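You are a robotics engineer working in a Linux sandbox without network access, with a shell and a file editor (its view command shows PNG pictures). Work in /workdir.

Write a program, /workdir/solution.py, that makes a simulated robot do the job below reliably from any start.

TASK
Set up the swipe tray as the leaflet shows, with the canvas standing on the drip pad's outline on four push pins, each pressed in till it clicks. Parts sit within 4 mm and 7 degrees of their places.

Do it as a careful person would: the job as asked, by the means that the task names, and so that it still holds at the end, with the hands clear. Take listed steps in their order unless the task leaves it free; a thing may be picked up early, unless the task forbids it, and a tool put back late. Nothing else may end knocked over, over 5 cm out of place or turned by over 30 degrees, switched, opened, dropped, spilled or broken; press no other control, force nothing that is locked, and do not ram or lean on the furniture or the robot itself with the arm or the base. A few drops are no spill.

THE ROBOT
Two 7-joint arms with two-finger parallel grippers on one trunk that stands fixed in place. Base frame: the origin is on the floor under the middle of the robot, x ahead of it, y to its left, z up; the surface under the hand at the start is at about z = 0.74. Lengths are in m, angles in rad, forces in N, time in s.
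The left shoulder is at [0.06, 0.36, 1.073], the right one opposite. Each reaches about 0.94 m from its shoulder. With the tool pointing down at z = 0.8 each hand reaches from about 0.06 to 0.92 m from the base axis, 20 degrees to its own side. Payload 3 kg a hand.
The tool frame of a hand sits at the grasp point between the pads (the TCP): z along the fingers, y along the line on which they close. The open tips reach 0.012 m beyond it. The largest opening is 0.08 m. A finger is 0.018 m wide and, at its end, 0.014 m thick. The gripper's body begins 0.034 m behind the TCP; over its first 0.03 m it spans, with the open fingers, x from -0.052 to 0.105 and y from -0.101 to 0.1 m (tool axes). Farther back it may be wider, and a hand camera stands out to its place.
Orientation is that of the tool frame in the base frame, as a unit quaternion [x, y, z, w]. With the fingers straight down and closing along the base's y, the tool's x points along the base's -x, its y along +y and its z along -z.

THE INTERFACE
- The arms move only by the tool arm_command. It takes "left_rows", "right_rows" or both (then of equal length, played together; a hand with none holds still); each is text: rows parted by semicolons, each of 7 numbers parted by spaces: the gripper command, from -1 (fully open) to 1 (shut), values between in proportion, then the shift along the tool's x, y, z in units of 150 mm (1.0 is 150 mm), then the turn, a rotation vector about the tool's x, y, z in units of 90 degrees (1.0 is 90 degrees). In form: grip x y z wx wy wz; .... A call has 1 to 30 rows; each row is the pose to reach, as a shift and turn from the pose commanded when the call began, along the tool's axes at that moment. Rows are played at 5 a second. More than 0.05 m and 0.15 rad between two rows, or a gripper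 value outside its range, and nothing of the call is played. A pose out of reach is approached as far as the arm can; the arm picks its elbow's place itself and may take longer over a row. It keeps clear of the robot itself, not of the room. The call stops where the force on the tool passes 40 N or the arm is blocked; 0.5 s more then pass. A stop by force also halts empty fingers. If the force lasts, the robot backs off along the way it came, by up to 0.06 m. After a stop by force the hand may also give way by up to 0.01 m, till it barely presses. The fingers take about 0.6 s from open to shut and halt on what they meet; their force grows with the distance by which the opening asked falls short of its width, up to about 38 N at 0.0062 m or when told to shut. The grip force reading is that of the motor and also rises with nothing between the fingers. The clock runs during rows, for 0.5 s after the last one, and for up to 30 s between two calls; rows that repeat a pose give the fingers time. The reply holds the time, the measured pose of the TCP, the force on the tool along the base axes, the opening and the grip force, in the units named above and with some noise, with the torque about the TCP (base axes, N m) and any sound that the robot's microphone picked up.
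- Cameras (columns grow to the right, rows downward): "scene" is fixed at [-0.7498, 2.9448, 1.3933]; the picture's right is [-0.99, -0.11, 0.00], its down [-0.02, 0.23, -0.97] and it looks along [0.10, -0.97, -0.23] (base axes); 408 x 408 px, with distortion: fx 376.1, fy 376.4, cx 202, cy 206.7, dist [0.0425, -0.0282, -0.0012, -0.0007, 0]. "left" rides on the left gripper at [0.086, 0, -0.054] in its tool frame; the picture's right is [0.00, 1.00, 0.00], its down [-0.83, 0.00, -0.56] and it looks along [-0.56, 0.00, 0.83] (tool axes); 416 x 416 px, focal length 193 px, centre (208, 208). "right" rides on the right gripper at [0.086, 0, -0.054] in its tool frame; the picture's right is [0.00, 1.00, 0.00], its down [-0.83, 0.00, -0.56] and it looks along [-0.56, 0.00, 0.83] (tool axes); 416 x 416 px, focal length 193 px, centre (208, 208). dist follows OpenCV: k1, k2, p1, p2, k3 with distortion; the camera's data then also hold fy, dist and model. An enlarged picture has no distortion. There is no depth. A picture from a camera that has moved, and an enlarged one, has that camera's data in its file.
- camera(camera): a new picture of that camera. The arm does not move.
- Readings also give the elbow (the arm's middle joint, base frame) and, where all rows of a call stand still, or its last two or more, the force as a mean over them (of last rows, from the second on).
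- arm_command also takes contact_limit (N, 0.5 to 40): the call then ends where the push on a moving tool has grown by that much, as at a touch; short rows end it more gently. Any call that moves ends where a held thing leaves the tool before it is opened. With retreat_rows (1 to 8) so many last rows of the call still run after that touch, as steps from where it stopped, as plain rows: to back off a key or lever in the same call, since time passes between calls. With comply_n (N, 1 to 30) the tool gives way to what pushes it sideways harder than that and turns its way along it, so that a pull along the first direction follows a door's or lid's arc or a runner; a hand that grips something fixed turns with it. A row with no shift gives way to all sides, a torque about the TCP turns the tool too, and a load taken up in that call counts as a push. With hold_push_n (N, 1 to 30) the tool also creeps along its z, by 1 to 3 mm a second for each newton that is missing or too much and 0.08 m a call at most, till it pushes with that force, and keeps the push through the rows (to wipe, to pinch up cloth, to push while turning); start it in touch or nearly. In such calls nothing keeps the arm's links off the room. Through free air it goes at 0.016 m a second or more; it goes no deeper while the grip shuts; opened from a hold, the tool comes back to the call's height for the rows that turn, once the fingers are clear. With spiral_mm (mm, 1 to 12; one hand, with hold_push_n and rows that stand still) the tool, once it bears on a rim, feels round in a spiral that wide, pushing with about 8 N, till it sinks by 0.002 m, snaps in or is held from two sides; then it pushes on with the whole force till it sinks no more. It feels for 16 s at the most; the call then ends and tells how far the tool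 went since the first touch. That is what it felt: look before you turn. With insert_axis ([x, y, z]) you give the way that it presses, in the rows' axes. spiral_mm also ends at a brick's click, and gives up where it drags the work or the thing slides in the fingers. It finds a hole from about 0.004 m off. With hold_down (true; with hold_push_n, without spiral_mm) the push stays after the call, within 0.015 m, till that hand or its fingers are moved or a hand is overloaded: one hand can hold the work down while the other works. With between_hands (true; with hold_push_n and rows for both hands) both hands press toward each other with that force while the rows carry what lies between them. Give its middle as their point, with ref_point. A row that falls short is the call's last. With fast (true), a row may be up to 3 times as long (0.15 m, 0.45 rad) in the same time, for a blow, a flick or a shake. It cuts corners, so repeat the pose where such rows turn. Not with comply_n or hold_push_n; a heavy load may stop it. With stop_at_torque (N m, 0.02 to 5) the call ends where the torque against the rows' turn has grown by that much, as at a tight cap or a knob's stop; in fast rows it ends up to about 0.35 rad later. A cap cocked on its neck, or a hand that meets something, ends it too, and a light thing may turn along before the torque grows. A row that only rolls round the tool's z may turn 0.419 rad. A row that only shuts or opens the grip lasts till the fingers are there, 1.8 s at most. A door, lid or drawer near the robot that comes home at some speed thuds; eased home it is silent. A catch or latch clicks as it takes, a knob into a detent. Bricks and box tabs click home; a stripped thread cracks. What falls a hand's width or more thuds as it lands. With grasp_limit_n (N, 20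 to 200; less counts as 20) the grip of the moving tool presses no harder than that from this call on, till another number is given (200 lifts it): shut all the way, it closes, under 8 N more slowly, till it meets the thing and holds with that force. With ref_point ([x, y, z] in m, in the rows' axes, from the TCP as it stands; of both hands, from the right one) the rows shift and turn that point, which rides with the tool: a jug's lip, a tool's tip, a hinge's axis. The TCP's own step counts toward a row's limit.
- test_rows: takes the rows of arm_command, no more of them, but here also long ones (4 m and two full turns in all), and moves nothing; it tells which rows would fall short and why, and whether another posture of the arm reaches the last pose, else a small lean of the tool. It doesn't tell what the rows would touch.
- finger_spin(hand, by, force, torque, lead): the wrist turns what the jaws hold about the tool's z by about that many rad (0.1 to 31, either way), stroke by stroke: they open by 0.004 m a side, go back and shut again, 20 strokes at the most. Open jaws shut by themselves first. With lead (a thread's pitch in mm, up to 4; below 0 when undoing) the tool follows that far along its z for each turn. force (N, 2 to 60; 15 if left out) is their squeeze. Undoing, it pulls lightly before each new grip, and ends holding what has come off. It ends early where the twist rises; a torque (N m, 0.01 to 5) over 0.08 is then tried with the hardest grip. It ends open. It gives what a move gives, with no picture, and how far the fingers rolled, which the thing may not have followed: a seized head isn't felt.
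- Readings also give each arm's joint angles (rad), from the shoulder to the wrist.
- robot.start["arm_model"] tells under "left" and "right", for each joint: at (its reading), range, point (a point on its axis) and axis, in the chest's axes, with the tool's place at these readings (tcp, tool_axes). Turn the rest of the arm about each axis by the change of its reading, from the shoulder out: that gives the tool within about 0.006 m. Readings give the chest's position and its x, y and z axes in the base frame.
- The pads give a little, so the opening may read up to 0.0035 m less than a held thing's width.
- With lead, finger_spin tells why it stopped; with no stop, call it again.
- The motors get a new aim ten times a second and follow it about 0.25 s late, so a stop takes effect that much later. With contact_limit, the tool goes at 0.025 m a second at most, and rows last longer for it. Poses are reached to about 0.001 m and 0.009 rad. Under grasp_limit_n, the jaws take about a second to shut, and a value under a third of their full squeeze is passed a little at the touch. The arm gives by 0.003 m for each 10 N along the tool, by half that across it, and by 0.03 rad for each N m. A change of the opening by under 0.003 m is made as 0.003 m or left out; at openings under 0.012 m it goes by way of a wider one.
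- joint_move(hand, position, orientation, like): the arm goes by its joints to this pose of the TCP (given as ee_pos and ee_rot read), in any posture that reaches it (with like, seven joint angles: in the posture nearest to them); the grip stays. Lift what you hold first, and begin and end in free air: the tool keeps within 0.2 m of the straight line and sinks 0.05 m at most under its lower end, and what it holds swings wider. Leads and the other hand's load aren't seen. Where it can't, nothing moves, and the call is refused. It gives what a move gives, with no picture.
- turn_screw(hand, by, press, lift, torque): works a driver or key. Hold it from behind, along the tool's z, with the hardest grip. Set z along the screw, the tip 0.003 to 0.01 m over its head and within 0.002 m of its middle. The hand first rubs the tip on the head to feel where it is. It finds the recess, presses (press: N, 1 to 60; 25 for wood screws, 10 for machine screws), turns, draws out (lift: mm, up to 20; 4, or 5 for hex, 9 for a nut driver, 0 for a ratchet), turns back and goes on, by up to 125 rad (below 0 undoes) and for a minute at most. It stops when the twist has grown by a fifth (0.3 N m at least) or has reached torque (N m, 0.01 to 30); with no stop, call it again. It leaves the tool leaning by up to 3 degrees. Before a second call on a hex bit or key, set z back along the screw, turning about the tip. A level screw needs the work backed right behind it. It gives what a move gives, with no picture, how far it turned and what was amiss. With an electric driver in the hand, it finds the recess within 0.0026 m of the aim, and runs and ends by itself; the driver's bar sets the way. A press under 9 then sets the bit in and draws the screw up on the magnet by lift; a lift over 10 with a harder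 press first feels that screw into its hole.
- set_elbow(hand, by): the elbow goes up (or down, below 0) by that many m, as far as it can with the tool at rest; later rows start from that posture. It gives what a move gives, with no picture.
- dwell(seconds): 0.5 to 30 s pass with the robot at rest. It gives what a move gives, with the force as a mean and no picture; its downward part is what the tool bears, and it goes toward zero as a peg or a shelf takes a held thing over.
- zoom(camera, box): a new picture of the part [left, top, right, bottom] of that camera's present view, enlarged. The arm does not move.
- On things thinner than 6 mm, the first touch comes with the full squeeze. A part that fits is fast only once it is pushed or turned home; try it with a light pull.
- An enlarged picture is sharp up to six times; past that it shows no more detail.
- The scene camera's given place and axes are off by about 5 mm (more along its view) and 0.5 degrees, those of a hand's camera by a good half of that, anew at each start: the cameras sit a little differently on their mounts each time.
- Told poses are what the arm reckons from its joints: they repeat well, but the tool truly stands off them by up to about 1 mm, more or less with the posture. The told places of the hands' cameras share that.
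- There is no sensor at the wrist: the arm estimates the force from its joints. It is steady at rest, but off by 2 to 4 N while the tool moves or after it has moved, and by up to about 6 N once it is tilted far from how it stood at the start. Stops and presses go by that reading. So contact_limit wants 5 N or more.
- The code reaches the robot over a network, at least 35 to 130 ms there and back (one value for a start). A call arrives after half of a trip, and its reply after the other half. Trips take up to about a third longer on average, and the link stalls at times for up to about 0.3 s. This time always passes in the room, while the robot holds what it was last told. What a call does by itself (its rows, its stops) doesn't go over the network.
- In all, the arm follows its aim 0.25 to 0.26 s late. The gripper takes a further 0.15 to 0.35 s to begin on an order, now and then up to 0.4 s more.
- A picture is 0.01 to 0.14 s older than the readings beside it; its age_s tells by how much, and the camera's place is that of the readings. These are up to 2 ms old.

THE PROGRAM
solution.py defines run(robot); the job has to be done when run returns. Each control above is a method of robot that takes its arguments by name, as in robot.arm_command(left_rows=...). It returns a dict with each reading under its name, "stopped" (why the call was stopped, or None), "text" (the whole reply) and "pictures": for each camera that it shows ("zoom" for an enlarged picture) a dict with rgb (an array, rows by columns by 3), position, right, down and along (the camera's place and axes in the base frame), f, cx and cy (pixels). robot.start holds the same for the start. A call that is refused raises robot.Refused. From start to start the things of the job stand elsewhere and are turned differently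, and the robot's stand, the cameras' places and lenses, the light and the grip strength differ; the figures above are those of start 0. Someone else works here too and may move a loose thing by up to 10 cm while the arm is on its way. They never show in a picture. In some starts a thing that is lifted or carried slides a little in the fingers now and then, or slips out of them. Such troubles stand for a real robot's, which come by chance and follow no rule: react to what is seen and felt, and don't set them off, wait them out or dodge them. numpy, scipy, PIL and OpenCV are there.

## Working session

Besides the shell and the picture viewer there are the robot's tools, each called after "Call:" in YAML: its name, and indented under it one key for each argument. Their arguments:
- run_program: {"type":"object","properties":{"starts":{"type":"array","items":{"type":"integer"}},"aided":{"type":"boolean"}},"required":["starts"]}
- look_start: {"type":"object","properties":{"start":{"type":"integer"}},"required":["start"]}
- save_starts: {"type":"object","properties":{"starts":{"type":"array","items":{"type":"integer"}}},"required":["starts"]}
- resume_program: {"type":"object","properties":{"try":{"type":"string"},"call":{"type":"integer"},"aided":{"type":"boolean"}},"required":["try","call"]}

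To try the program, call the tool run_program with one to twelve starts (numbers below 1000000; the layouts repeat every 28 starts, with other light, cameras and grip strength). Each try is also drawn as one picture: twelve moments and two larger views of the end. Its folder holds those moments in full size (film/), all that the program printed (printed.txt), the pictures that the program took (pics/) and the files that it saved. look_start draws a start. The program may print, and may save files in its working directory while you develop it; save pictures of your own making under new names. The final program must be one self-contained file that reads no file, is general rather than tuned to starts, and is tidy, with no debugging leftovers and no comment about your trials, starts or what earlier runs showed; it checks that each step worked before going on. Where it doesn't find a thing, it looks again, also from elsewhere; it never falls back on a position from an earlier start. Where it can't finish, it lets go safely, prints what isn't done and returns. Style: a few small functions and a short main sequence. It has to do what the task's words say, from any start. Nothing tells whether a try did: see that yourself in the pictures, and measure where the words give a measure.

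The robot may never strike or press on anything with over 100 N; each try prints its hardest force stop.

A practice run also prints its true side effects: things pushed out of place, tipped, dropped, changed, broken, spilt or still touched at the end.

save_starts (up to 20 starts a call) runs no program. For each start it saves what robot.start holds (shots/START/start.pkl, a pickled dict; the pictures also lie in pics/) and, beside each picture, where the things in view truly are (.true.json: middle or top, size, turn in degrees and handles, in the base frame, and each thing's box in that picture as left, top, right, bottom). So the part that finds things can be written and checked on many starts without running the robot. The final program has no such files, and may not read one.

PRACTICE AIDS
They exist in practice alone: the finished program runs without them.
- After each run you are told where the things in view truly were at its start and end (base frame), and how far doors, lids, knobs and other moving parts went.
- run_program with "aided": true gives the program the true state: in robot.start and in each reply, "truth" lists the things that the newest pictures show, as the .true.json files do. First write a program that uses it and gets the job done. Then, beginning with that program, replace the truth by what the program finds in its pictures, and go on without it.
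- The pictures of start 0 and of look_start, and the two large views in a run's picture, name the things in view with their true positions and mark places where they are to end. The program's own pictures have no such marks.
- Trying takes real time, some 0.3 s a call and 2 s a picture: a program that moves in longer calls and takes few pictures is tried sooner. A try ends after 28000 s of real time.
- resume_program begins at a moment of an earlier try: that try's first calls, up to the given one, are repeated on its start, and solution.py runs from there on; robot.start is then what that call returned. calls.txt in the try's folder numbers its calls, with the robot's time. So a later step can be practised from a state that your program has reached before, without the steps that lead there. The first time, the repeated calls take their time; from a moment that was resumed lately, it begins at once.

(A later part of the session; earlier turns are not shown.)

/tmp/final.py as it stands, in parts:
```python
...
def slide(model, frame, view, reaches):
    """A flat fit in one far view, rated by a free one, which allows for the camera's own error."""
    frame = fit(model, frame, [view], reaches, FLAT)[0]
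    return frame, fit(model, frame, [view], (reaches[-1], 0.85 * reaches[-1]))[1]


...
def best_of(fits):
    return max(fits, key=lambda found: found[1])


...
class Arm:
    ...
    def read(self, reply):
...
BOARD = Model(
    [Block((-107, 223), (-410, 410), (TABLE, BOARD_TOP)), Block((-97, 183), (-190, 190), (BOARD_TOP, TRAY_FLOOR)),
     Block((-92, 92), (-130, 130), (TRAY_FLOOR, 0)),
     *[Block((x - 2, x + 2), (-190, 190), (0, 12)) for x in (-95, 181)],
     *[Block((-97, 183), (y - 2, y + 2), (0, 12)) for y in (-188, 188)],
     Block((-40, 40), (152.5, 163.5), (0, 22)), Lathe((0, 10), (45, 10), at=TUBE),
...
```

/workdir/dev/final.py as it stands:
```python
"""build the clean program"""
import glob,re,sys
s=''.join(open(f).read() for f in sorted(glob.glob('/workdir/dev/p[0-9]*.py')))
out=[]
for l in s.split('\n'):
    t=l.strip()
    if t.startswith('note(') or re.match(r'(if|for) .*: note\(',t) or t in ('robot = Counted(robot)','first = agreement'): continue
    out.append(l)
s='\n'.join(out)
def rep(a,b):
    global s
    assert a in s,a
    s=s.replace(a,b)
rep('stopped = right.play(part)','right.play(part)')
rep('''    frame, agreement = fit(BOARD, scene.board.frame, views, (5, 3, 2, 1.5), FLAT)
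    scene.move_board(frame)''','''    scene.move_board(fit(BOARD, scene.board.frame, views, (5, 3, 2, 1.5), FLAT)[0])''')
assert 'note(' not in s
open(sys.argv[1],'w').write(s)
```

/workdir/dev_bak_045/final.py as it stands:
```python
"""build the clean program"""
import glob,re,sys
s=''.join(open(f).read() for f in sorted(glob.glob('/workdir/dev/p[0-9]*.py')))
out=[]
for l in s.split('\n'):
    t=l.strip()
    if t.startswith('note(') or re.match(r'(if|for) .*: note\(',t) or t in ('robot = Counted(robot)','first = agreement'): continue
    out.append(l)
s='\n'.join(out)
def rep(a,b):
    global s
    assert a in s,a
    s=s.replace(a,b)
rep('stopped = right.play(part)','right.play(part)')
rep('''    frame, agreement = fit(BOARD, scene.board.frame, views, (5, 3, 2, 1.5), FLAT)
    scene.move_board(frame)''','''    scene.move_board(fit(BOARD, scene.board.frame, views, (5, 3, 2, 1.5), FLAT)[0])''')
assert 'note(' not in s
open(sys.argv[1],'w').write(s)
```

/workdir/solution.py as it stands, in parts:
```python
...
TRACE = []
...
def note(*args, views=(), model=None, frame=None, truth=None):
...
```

```bash
cd /workdir && sed -n 1601,2100p /tmp/final.py
```

```text
    """The cheapest allowed grasp that also lets the part be put on the seat: cost, pose, posture, width, margin."""
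    model, goals, ground, others = thing.model, seat.goals, scene.ground(), scene.around(thing)
    leans, ahead = leaning(goals[::len(goals) // 300 * 2 + 1, None] @ model.grasps[allowed])
    ahead = np.where(leans < seat.lean, ahead, np.inf).min(0)
    which = np.tile(np.flatnonzero(allowed), len(model.spins))
    ahead = np.tile(ahead, len(model.spins))
    tools = (thing.frame @ model.spins[:, None] @ model.grasps[allowed]).reshape(-1, 4, 4)
    efforts = model.efforts[which] + ahead
    for tool in scene.spurned:
        efforts = efforts + 3 * (np.abs(tools - tool) * [1, 1, 1, 40] < 0.25).all((1, 2))
    best = (np.inf,)
    for _ in range(12):
        costs, postures, room = appraise(arm, ground, tools, model.widths[which], efforts=efforts)
        for k in np.argsort(costs)[:6]:
            if costs[k] + 0.5 >= best[0]:
                return best
            grasp, width = model.grasps[which[k]], model.widths[which[k]]
            cost = costs[k] - ahead[k] + appraise(arm, others, goals @ grasp, width, seat.lean)[0].min()
            best = min(best, (cost, tools[k], postures[k], width, room[k]), key=lambda option: option[0])
            efforts[which == which[k]] = np.inf
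    return best


def pick(scene, arm, thing, tool, posture, width, room):
    model = thing.model
    scene.spurned.append(tool)
    scene.touched = True
    arm.travel(shifted(tool, max(HOVER[2], model.radius) * Z), posture, scene.use(arm))
    arm.grip(opening_for(width, room))
    confirm(model, thing.frame, arm.zoom(thing.place, model.radius + 0.01))
    arm.reach(tool, max(0.003, model.radius / 15), contact_limit=10)
    arm.grip(0, grasp_limit_n=model.squeeze)
    if not max(0.002, width - 0.014) < arm.width < width + 0.004:
        raise Trouble(f"the fingers missed the {thing.name}")
    arm.take(thing, thing.frame)
    if model.round and thing.tilt < 10:
        work_loose(arm, scene.around(thing))


def work_loose(arm, ground):
    """Lift an upright part a little; as long as it sticks, twist it to and fro, as far as there is room."""
    slack = min(arm.force[2], 2)
    for _ in range(10):
        arm.play([shifted(arm.tool, 0.004 * Z)] * 2)
        if arm.force[2] > slack - 7:
            return
        for degrees in (30, 20, 10):
            tools = np.array([arm.held.frame @ pose(axes=turn(Z, by)) @ inverse(arm.hold)
                              for by in degrees * np.sin(np.linspace(0, 2 * np.pi, 25))])
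            if ground.room(tools, np.full(len(tools), arm.width)).all():
                arm.play(tools)
                break
    arm.held = None
    raise Trouble("a part is stuck")


def freest_way(thing, ground):
    """The level shift that takes a part to the most open ground without running it into anything."""
    shifts = ring(1, 0, 16)[0][:, None] * mm(*range(0, 81, 5))[:, None]
    points = apply(thing.frame, thing.model.shell) + shifts[:, :, None]
    disc = np.concatenate([ring(radius, 0, 24)[0] for radius in (0.02, 0.05, 0.08, 0.11)])
    heights = ground.height(thing.place + disc + shifts[:, :, None], 8)
    overlap = np.maximum(ground.height(points) - points[..., 2], 0).mean(-1)
    costs = np.minimum(heights - ground.table, 0.06).mean(-1) + ground.height(points, 16).std(-1)
    costs += 20 * np.maximum.accumulate(overlap, 1) + np.maximum(ground.edge + 0.05 - points[..., 0].min(-1), 0)
    costs += 0.02 * np.linalg.norm(shifts, axis=-1)
    return shifts[:, 3:].reshape(-1, 3)[costs[:, 3:].argmin()]


def drag(scene, thing, way):
    """Press the shut fingers on a part that cannot be got at from its sides, and draw it along a way."""
    others, ground = scene.around(thing), scene.ground()
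    spots = thing.place + cube(4 + 20 * thing.model.radius, 14, 0)
    spots[:, 2] = ground.height(spots, 4)
    spots = spots[spots[:, 2] > others.height(spots, 4)]
    tools = np.array([turned(pose(spot + 0.012 * Z, DOWN), range(0, 360, 30)) for spot in spots]).reshape(-1, 4, 4)
    spots = tools[:, :3, 3]
    efforts = 60 * np.linalg.norm((spots - thing.place)[:, :2], axis=1)
    efforts += 300 * (ground.height(spots, 8) - spots[:, 2] + 0.012)
    efforts += 10 * (others.room(pose(way / 2) @ tools, np.zeros(len(tools))) == 0)
    for arm in scene.arms_for(thing):
        costs, postures, _ = appraise(arm, others, tools, 0, efforts=efforts)
        if np.isfinite(costs).any():
            tool, scene.touched = tools[costs.argmin()], True
            arm.travel(shifted(tool, HOVER), postures[costs.argmin()], scene.use(arm))
            arm.grip(0, grasp_limit_n=200)
            arm.move(shifted(tool, -0.004 * Z), contact_limit=5)
            arm.move(shifted(arm.tool, way), step=0.003, hold_push_n=6)
            thing.frame = shifted(thing.frame, arm.tool[:3, 3] - tool[:3, 3])
            arm.reach(shifted(arm.tool, HOVER))
            return arm.grip(0.08)
    raise Trouble(f"the {thing.name} cannot be got at")


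def deliver(scene, arm, seat):
    """Carry the held part to a seat, put it in and let go."""
    thing, doubted = arm.held, False
    for _ in range(5):
        ground = scene.use(arm)
        tools = seat.goals @ inverse(arm.hold)
        costs, postures, room = appraise(arm, ground, tools, arm.width + 0.002, seat.lean)
        best = costs.argmin()
        if not np.isfinite(costs[best]):
            raise Trouble(f"the {thing.name} cannot be put down as it is held")
        arm.carry(tools[best], postures[best], ground)
        views = oversee(scene, arm)
        if views is None and not doubted:
            follow_board(scene)
            doubted = True
        elif not weigh_up(arm, views or []):
            goal = squared(seat.goals[best], thing.frame[:3, 1]) if thing.model.round else seat.goals[best]
            arm.move(arm.hovering(goal @ inverse(arm.hold), ground), contact_limit=9)
            seat.put(scene, arm, goal)
            arm.held, scene.focus, scene.spurned = None, thing, scene.spurned[:-1]
            arm.grip(opening_for(arm.width + 0.002, room[best]))
            return arm.reach(shifted(arm.tool, HOVER))
    raise Trouble(f"the {thing.name} does not keep still")


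def rests(scene, thing, tilt, seat=None):
    """Free places for a part at a tilt, away from the table's edge; given a seat, those best for lifting it on."""
    model, ground = thing.model, scene.around(thing)
    spots = [*[(x, y, BOARD_TOP) for x in (-55, 0, 55, 110) for y in (-355, -300, -245, 245, 300, 355)],
             *[(x, y, 0) for x in (-40, 40) for y in (-60, 0, 60)]]
    disc = np.concatenate([ring(part * (model.radius + 0.012), 0.002, 40)[0] for part in (0, 0.3, 0.6, 1)])
    spots = [spot for spot in spots if ground.clears(scene.at(*spot) + disc, 8, 0)]
    spots = sorted(spots, key=lambda spot: np.linalg.norm(scene.at(*spot) - thing.place) + 0.1 * (spot[0] < -50))
    frames = np.array([shifted(frame, mm(*spot)) for spot in spots[:5 if tilt else None]
                       for frame in model.resting(tilt, 30)]).reshape(-1, 4, 4)
    if seat and len(frames):
        grasps, width = model.pitched(50 if abs(tilt - 90) < 40 else 0)

        def cost(arm, goals):
            return appraise(arm, ground, (goals[:, None] @ grasps).reshape(-1, 4, 4), width)[0].min()

        arm = min(scene.arms_for(thing), key=lambda arm: cost(arm, seat.goals))
        costs = np.array([cost(arm, scene.board.frame @ frame @ model.spins) for frame in frames])
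        frames = frames[costs < costs.min() + 0.7]
    return Seat(scene.board, model, frames, put=lay_down)


def routes(scene, thing, seat=None):
    """The seat, then the rests by way of which a part can get there, each with the grasps that it allows."""
    model = thing.model
    if seat:
        yield seat, model.firm
    if thing.name != "canvas":
        if len(model.tilts) > 1:
            yield rests(scene, thing, model.tilts[0], seat), model.firm
        else:
            yield Seat(scene.board, model, turned(model.perches[0], (0, 180))), model.firm
        lying = min(model.tilts, key=lambda tilt: abs(tilt - 90))
        for tilt, onward in ((lying, seat), (lying, None), (lying + 20, None), (lying - 20, None)):
            yield rests(scene, thing, tilt, onward), np.full(len(model.firm), True)
        for tilt in (angle(scene.holder(thing).hold[:3, 2], -Z), 0) if scene.holder(thing) else ():
            yield rests(scene, thing, tilt), None


def lay_off(scene, arm, seat=None):
    """Put the held part on the seat, or else on the best rest that its hold allows."""
    ground = scene.ground()
    for goal, _ in routes(scene, arm.held, seat):
        if np.isfinite(appraise(arm, ground, goal.goals @ inverse(arm.hold), arm.width + 0.002, goal.lean)[0]).any():
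            return deliver(scene, arm, goal)
    raise Trouble(f"the {arm.held.name} cannot be put down as it is held")


def advance(scene, thing, seat, toll):
    """Move a part once: to its seat, or else to a rest on the way. Each detour costs the toll."""
    if not scene.holder(thing):
        best = (np.inf,)
        for rank, (goal, allowed) in enumerate(routes(scene, thing, seat)):
            for extra, arm in enumerate(scene.arms_for(thing)):
                if len(goal.frames) and rank * toll + extra + 3 < best[0]:
                    cost, *grasp = plan(scene, arm, thing, goal, allowed)
                    best = min(best, (cost + rank * toll + extra, arm, grasp, rank), key=lambda option: option[0])
            if best[0] < (rank + 1) * toll + 3:
                break
        if not np.isfinite(best[0]):
            scene.awkward.append(thing.place)
            if len(scene.awkward) < 16 and all(near(other.frame, scene.awkward) for other in scene.named(thing.name)):
                return drag(scene, thing, freest_way(thing, scene.around(thing)))
            raise Trouble(f"the {thing.name} cannot be gripped where it lies")
        pick(scene, best[1], thing, *best[2])
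    lay_off(scene, scene.holder(thing), seat)


def install(scene, thing, seat, **tolerance):
    """Move a part until it is seen to sit on its seat."""
    for moves in range(1, 7):
        if not scene.holder(thing):
            inspect(scene, thing)
            if seat.bears(thing, **tolerance):
                return
        advance(scene, thing, seat, 4 * moves)
        if thing not in scene.loose + scene.set:
            return
    raise Trouble(f"the {thing.name} does not come to sit")


# ---------------------------------------------------------------- the pins

def lay_canvas(scene):
    """Have the canvas lie face down on the pad, which bears all its corners."""
    canvas = scene.find("canvas")
    seat = Seat(scene.board, canvas.model, turned(pose(mm(0, 0, 8.5)), (-90, 90)), lean=15)
    install(scene, canvas, seat, metres=0.012, degrees=8)
    return canvas


def push_till_click(arm, bottom):
    """Feel down toward a pose, push on firmly, and harder as long as no click is heard, then take the load off."""
    arm.clicked = False
    arm.move(bottom, step=0.002, contact_limit=12)
    for _ in range(18):
        if abs(arm.force[2]) > (24 if arm.clicked else 34) or arm.move(shifted(arm.tool, -0.0015 * Z)):
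            break
    for _ in range(3):
        if abs(arm.force[2]) > 5:
            arm.move(shifted(arm.tool, abs(arm.force[2]) * 0.00027 * Z))
    return arm.clicked


def press_in(scene, arm, goal):
    """Press the held pin into its hole, trying round about if it does not sink; then it belongs to the canvas."""
    canvas = scene.focus = scene.find("canvas")
    mouth = goal @ pose(mm(0, 0, -11.5))
    arm.reach(shifted(goal @ inverse(arm.hold), 0.035 * Z))
    view = arm.zoom(mouth[:3, 3], 0.03)
    view.hide(apply(arm.held.frame, PIN.hull))
    home = shifted(goal @ inverse(arm.hold), confirm(HOLE, mouth, view, 0.6))
    for aside in (np.zeros(3), *ring(0.0017, 0, 6)[0]):
        arm.move(shifted(home, aside + 0.014 * Z))
        if push_till_click(arm, shifted(home, aside)) or arm.tool[2, 3] < home[2, 3] + 0.005:
            break
        arm.move(shifted(arm.tool, 0.005 * Z))
    else:
        raise Trouble("the pin does not find its hole")
    hole = min(HOLES, key=lambda hole: np.linalg.norm(apply(canvas.frame, mm(*hole, 20)) - goal[:3, 3]))
    if not arm.clicked:
        scene.unclicked.append(hole)
    scene.loose.remove(arm.held)
    scene.pinned = tuple(sorted((*scene.pinned, hole)))
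    canvas.model = canvas_model(scene.pinned)


def press_home(scene, canvas, hole):
    """Press once more, with the shut fingers, on a pin that has not clicked."""
    arm, top = scene.left, apply(canvas.frame, mm(*hole, 31.5 + 11))
    arm.go(turned(pose(top + 0.02 * Z, DOWN), range(0, 360, 30)), scene.use(arm))
    arm.grip(0, grasp_limit_n=200)
    if push_till_click(arm, shifted(arm.tool, -0.02 * Z)) or arm.tool[2, 3] < top[2] + 0.001:
        scene.unclicked.remove(hole)
    arm.reach(shifted(arm.tool, 0.05 * Z))


def pin_canvas(scene, count):
    """Press pins into the canvas until that many of them have clicked."""
    for _ in range(4):
        if len(scene.pinned) >= count and not scene.unclicked:
            return
        canvas = lay_canvas(scene)
        if scene.unclicked:
            press_home(scene, canvas, scene.unclicked[0])
        else:
            seats = [pose(mm(*hole, 20)) for hole in HOLES if hole not in scene.pinned]
            pins = scene.named("pin") or [scene.find("pin")]
            pin = min(pins, key=lambda pin: (near(pin.frame, scene.awkward), pin.tilt))
            install(scene, pin, Seat(canvas, PIN, seats, lean=13, put=press_in))
    raise Trouble("a pin does not click")


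# ---------------------------------------------------------------- turning the canvas over
# All these frames and moves are in the board's frame.

CANVAS_PLACES = turned(pose(mm(0, 0, 31.5), DOWN), (-90, 90))
THICKNESS_GRIP = pose(mm(35.5, -95.5, 31.5), np.column_stack([-X, Z, Y]))
TO_HANDOVER = pose(mm(0, 0, 220), turn(Y, 145)) @ pose(mm(0, 0, -31.5))


def tipped(degrees):
    """The move that tips the standing canvas up about the far rim of its +y pins."""
    pivot = mm(0, 97.5, 1.15)
    return pose(pivot * [1, 1, 0], turn(X, -degrees)) @ pose(-pivot)


def spatula_path():
    """Poses that lower the tipped canvas on the lower finger of the open hand and draw that out from under it."""
    path = []
    for degrees, pitch, along in np.linspace((15.8, 25, -3.5), (-0.5, 45, 6), 24):
        edge = apply(tipped(degrees), mm(35.5, -101.5, 23))
        axes = turn(X, -pitch) @ THICKNESS_GRIP[:3, :3]
        path.append(pose(edge - axes @ mm(0, -40, along), axes))
    return np.array(path + [shifted(path[-1], mm(0, -8 * k, 6 * k)) for k in (0.5, 1, 2, 3)])


def nearest(frames, frame):
    return min(frames, key=lambda other: angle(other[:3, 0], frame[:3, 0]))


def hand_over(scene, canvas):
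    """The left hand lifts the canvas, and the right one takes it across its thickness."""
    left, right, board = scene.left, scene.right, scene.board.frame
    seat = Seat(scene.board, canvas.model, nearest(TO_HANDOVER @ CANVAS_PLACES, inverse(board) @ canvas.frame))
    far_bar = apply(inverse(board) @ canvas.frame, canvas.model.grasps[:, :3, 3])[:, 1] > 0.06
    cost, *grasp = plan(scene, left, canvas, seat, far_bar)
    if not np.isfinite(cost):
        raise Trouble("the canvas cannot be handed over")
    pick(scene, left, canvas, *grasp)
    goal = seat.goals[0]
    left.go([goal @ inverse(left.hold)], scene.ground())
    weigh_up(left, oversee(scene, left) or [])
    take = canvas.frame @ inverse(goal) @ board @ TO_HANDOVER @ THICKNESS_GRIP
    right.grip(0.08)
    right.go([take @ pose(mm(0, 0, -80))], scene.floor(scene.loose + scene.set))
    right.reach(take, contact_limit=10)
    right.grip(0, grasp_limit_n=200)
    if not 0.012 < right.width < 0.02:
        right.grip(0.08)
        right.move(right.tool @ pose(mm(0, 0, -80)))
        raise Trouble("the right hand missed the canvas")
    right.take(canvas, canvas.frame)
    left.held = None
    left.grip(0.045)
    left.reach(left.tool @ pose(mm(0, 0, -40)), metres=0.015)
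    left.move(shifted(left.tool, mm(0, 40, 50)))


def stand_up(scene, canvas):
    """Roll the canvas face up in the right hand and let it down onto its pins."""
    right = scene.right
    for doubted in (False, True):
        right.go([scene.board.frame @ pose(mm(0, 0, 160)) @ THICKNESS_GRIP], scene.use(right))
        views = oversee(scene, right)
        if views or doubted:
            break
        follow_board(scene)
    weigh_up(right, views or [])
    board = scene.board.frame
    place = nearest(CANVAS_PLACES, inverse(board) @ canvas.frame)
    start = tipped(25) @ place @ inverse(right.hold)
    start[0, 3] = max(start[0, 3], THICKNESS_GRIP[0, 3])
    start, path = board @ start, board @ pose((start - THICKNESS_GRIP)[0, 3] * X) @ spatula_path()
    right.reach(shifted(start, 0.04 * Z))
    right.move(start, step=0.004)
    right.held, canvas.frame = None, board @ place
    right.play([right.tool] * 12, np.linspace(0.019, 0.08, 12).tolist())
    for part in (path[:12], path[12:24], path[24:]):
        right.play(part)
    right.reach(shifted(right.tool, 0.1 * Z))


def nudge(scene, canvas, goal):
    """Push the side of the standing canvas that sticks out most back to its line, with both open fingers."""
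    sides = [goal @ pose(mm(0, 0, -5.5), turn(Z, yaw)) @ pose(mm(half, 0, 0))
             for yaw, half in ((0, 101.5), (90, 76), (180, 101.5), (270, 76))]
    outs = [apply(inverse(side) @ canvas.frame @ inverse(goal) @ side, mm((0, -50, 0), (0, 50, 0)))[:, 0].max()
            for side in sides]
    side, out = sides[np.argmax(outs)], max(outs)
    across = apply(inverse(side), canvas.place)[1]
    offers = grid(mm(0, -10, 10, -20, 20, -30, 30), mm(19, 14), (0, 180))
    tools = np.array([side @ pose((out + gap, across + aside, 0), turn(Z, yaw)) for aside, gap, yaw in offers])
    ground, scene.touched = scene.ground(), True
    for arm in scene.arms:
        costs, postures, _ = appraise(arm, ground, tools, 0.08, efforts=np.abs(offers) @ [30, -60, 0])
        if np.isfinite(costs.min()):
            tool, way = tools[costs.argmin()], -side[:3, 0]
            arm.travel(shifted(tool, 0.05 * Z), postures[costs.argmin()], scene.use(arm))
            arm.grip(0.08)
            arm.reach(tool, contact_limit=10)
            arm.move(shifted(tool, (out + offers[costs.argmin(), 1] - 0.009) * way), step=0.003, contact_limit=10)
            arm.move(shifted(arm.tool, -0.006 * way))
            canvas.frame = shifted(canvas.frame, 0.7 * out * way)
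            return arm.reach(shifted(arm.tool, 0.05 * Z))
    return drag(scene, canvas, (goal[:3, 3] - canvas.place) * [1, 1, 0])


def stand_canvas(scene):
    """Have the canvas stand face up on the pad's outline."""
    canvas, right = scene.find("canvas"), scene.right
    if canvas.tilt < 90 and not (right.held and abs(right.hold[1, 2]) > 0.9):
        hand_over(scene, lay_canvas(scene))
    if right.held:
        stand_up(scene, canvas)
    for pushes in range(10):
        views = [scene.mask(view) for view in inspect(scene, canvas)]
        frame, agreement = fit(BOARD, scene.board.frame, views, (3, 2, 1.5), LEVEL)
        if agreement < 0.45 or canvas.tilt < 90:
            raise Trouble("the canvas and its outline are not seen as they should be")
        seat = Seat(Thing("pad", PAD, frame), canvas.model, CANVAS_PLACES)
        if seat.bears(canvas, 0.003 if canvas in scene.set else 0.0018 + 0.00015 * pushes, 2):
            return scene.finish(canvas)
        nudge(scene, canvas, nearest(seat.goals, canvas.frame))
    raise Trouble("the canvas does not come to its place")


# ---------------------------------------------------------------- the whole job

def put_in(scene, name):
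    """Have a pot, the card or the stylus sit in its place on the tray."""
    thing = scene.find(name)
    install(scene, thing, Seat(scene.board, thing.model, thing.model.seats, lean=95), degrees=8)
    scene.finish(thing)


def take_bearings(scene, board):
    """Set up the map from the board's frame."""
    scene.board.frame = board
    scene.corner = scene.at(*TABLE_CORNER)
    find_leaflets(scene)


def get_ready(scene):
    take_bearings(scene, spot_board(scene))
    take_bearings(scene, midway(*[calibrate(scene, arm) for arm in scene.arms]))
    survey(scene)


def free_hands(scene):
    for arm in scene.arms:
        if arm.held and arm.held.name != "canvas":
            lay_off(scene, arm)


def regroup(scene, thorough):
    """After a mishap: lift and free the hands, and look anew for the parts in question or else for all."""
    for arm in scene.arms:
        with contextlib.suppress(Trouble):
            arm.read(arm.robot.dwell(seconds=0.5))
        if not arm.held and arm.opening < 0.002:
            arm.grip(min(arm.width + 0.012, 0.08))
        if arm.tool[2, 3] < scene.at(0, 0, 130)[2]:
            arm.move(shifted(arm.tool, HOVER))
    focus = scene.focus
    with contextlib.suppress(Trouble):
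        free_hands(scene)
    scene.clutter = 0.13
    follow_board(scene)
    for thing in [focus, scene.left.dropped, scene.right.dropped, *scene.loose * thorough]:
        scene.lose(thing)
    survey(scene)
    free_hands(scene)


def withdraw(scene):
    """Set down whatever is still held, and take both hands away."""
    for arm in scene.arms:
        with contextlib.suppress(Trouble, arm.robot.Refused):
            if arm.held:
                arm.reach(shifted(arm.tool, (scene.board.place - arm.tool[:3, 3]) * Z), metres=0.13, contact_limit=7)
                arm.held = None
                arm.grip(min(arm.width + 0.015, 0.08))
                arm.move(shifted(arm.tool, HOVER))
        with contextlib.suppress(Trouble, arm.robot.Refused):
            scene.park(arm)


def persist(scene, step, *arguments):
    """Do a step, starting afresh after each mishap; tells whether it was done."""
    for attempt in range(10):
        try:
            if attempt and step is not get_ready:
                regroup(scene, thorough=attempt % 3 == 0)
            step(scene, *arguments)
            return True
        except (Trouble, scene.left.robot.Refused) as trouble:
            print(f"Trying again: {trouble}.")
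    return False


STEPS = {"finding the parts": (get_ready,),
         **{f"pressing in pin {count}": (pin_canvas, count) for count in range(1, len(HOLES) + 1)},
         "standing the canvas on its outline": (stand_canvas,),
         "checking the board's place": (follow_board,),
         **{f"setting the {name}": (put_in, name) for name in TRAY_PARTS}}


def work(scene):
    """Do the steps in their order, then go over them again until all is found in place; gives those not done."""
    names = list(STEPS)
    for _ in range(4):
        scene.touched = False
        for number, name in enumerate(names):
            if not persist(scene, *STEPS[name]):
                return names[number:]
        if not scene.touched:
            return []
        names = list(STEPS)[1:]
    return ["the last check"]


def run(robot):
    scene = Scene(robot)
    undone = work(scene)
    withdraw(scene)
    print(f"Not done: {', '.join(undone)}." if undone else "The swipe tray is set up.")
```

```bash
cd /workdir && python3 - <<'E'
s=open('dev/final.py').read()
s=s.replace("assert 'note(' not in s","""rep('''    best = best_of([coarse, slide(BOARD, start, view, (4, 3))])
    return best''','''    return best_of([coarse, slide(BOARD, start, view, (4, 3))])''')
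assert 'note(' not in s""")
open('dev/final.py','w').write(s)
E
python3 dev/final.py /workdir/solution.py && python3 -m py_compile solution.py && python3 - <<'E'
import ast,re,collections
src=open('/workdir/solution.py').read()
t=ast.parse(src)
loads=collections.Counter(n.id for n in ast.walk(t) if isinstance(n,ast.Name) and isinstance(n.ctx,ast.Load))
attrs=collections.Counter(n.attr for n in ast.walk(t) if isinstance(n,ast.Attribute) and isinstance(n.ctx,ast.Load))
for n in t.body:
    if isinstance(n,(ast.FunctionDef,ast.ClassDef)) and not loads[n.name]: print('unused top',n.name)
    if isinstance(n,ast.Assign):
        for x in ast.walk(n):
            if isinstance(x,ast.Name) and isinstance(x.ctx,ast.Store) and not loads[x.id]: print('unused const',x.id)
    if isinstance(n,(ast.Import,ast.ImportFrom)):
        for a in n.names:
            if not loads[a.asname or a.name]: print('unused import',a.name)
    if isinstance(n,ast.ClassDef):
        for m in n.body:
            if isinstance(m,ast.FunctionDef) and not attrs[m.name] and not m.name.startswith('__'): print('unused method',n.name,m.name)
for n in ast.walk(t):
    if isinstance(n,ast.Attribute) and isinstance(n.ctx,ast.Store) and not attrs[n.attr]: print('unused attr',n.attr)
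    if isinstance(n,ast.FunctionDef):
        st={x.id for x in ast.walk(n) if isinstance(x,ast.Name) and isinstance(x.ctx,ast.Store)}|{a.arg for a in n.args.args}
        ld={x.id for x in ast.walk(n) if isinstance(x,ast.Name) and isinstance(x.ctx,ast.Load)}
        u=st-ld-{'_','self'}
        if u: print('unused local',n.name,u)
print([l for l in src.split('\n') if '#' in l])
print(re.findall(r'open\(|pickle|TRACE|print\(.*',src))
E
cp -r dev dev_bak_047; cp solution.py /tmp/final_047.py
```

```text
unused import optimize
unused top heading
unused top aligning
unused top run
unused local any_edge {'middle'}
unused local set_down {'scene'}
unused local lay_down {'scene'}
unused local curves {'eye'}
['# ---------------------------------------------------------------- geometry', '# ---------------------------------------------------------------- shapes (given in mm)', '# ---------------------------------------------------------------- pictures', '# ---------------------------------------------------------------- the arms', '# ---------------------------------------------------------------- room to move', '# ---------------------------------------------------------------- the things of the job', "# The board's frame has its origin in the middle of the pad's outline, with the wells toward +x.", '# ---------------------------------------------------------------- finding things', '# ---------------------------------------------------------------- looking closely', '# ---------------------------------------------------------------- picking and placing', '# ---------------------------------------------------------------- the pins', '# ---------------------------------------------------------------- turning the canvas over', "# All these frames and moves are in the board's frame.",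 '# ---------------------------------------------------------------- the whole job']
['print(f"Trying again: {trouble}.")', 'print(f"Not done: {\', \'.join(undone)}." if undone else "The swipe tray is set up.")']
```

```bash
cd /workdir && python3 - <<'E'
s=open('dev/final.py').read()
s=s.replace("assert 'note(' not in s","""rep('from scipy import ndimage, optimize, spatial','from scipy import ndimage, spatial')
for name in ('heading','aligning'):
    s,n=re.subn(r'def %s\\(.*?\\n\\n\\n'%name,'',s,count=1,flags=re.S); assert n==1
    assert name+'(' not in s
assert 'note(' not in s""")
open('dev/final.py','w').write(s)
E
python3 dev/final.py /workdir/solution.py && python3 -m py_compile solution.py && diff /tmp/final_047.py solution.py; python3 -c "import solution; print('ok')"; cp solution.py /tmp/final_047.py
```

```text
9c9
< from scipy import ndimage, optimize, spatial
---
> from scipy import ndimage, spatial
66,69d65
< def heading(frame):
<     return np.degrees(np.arctan2(frame[1, 0], frame[0, 0]))
< 
< 
89,93d84
< 
< 
< def aligning(source, target):
<     """The least rotation that takes one direction to another."""
<     return Rotation.align_vectors([target], [source])[0].as_matrix()
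ok
```

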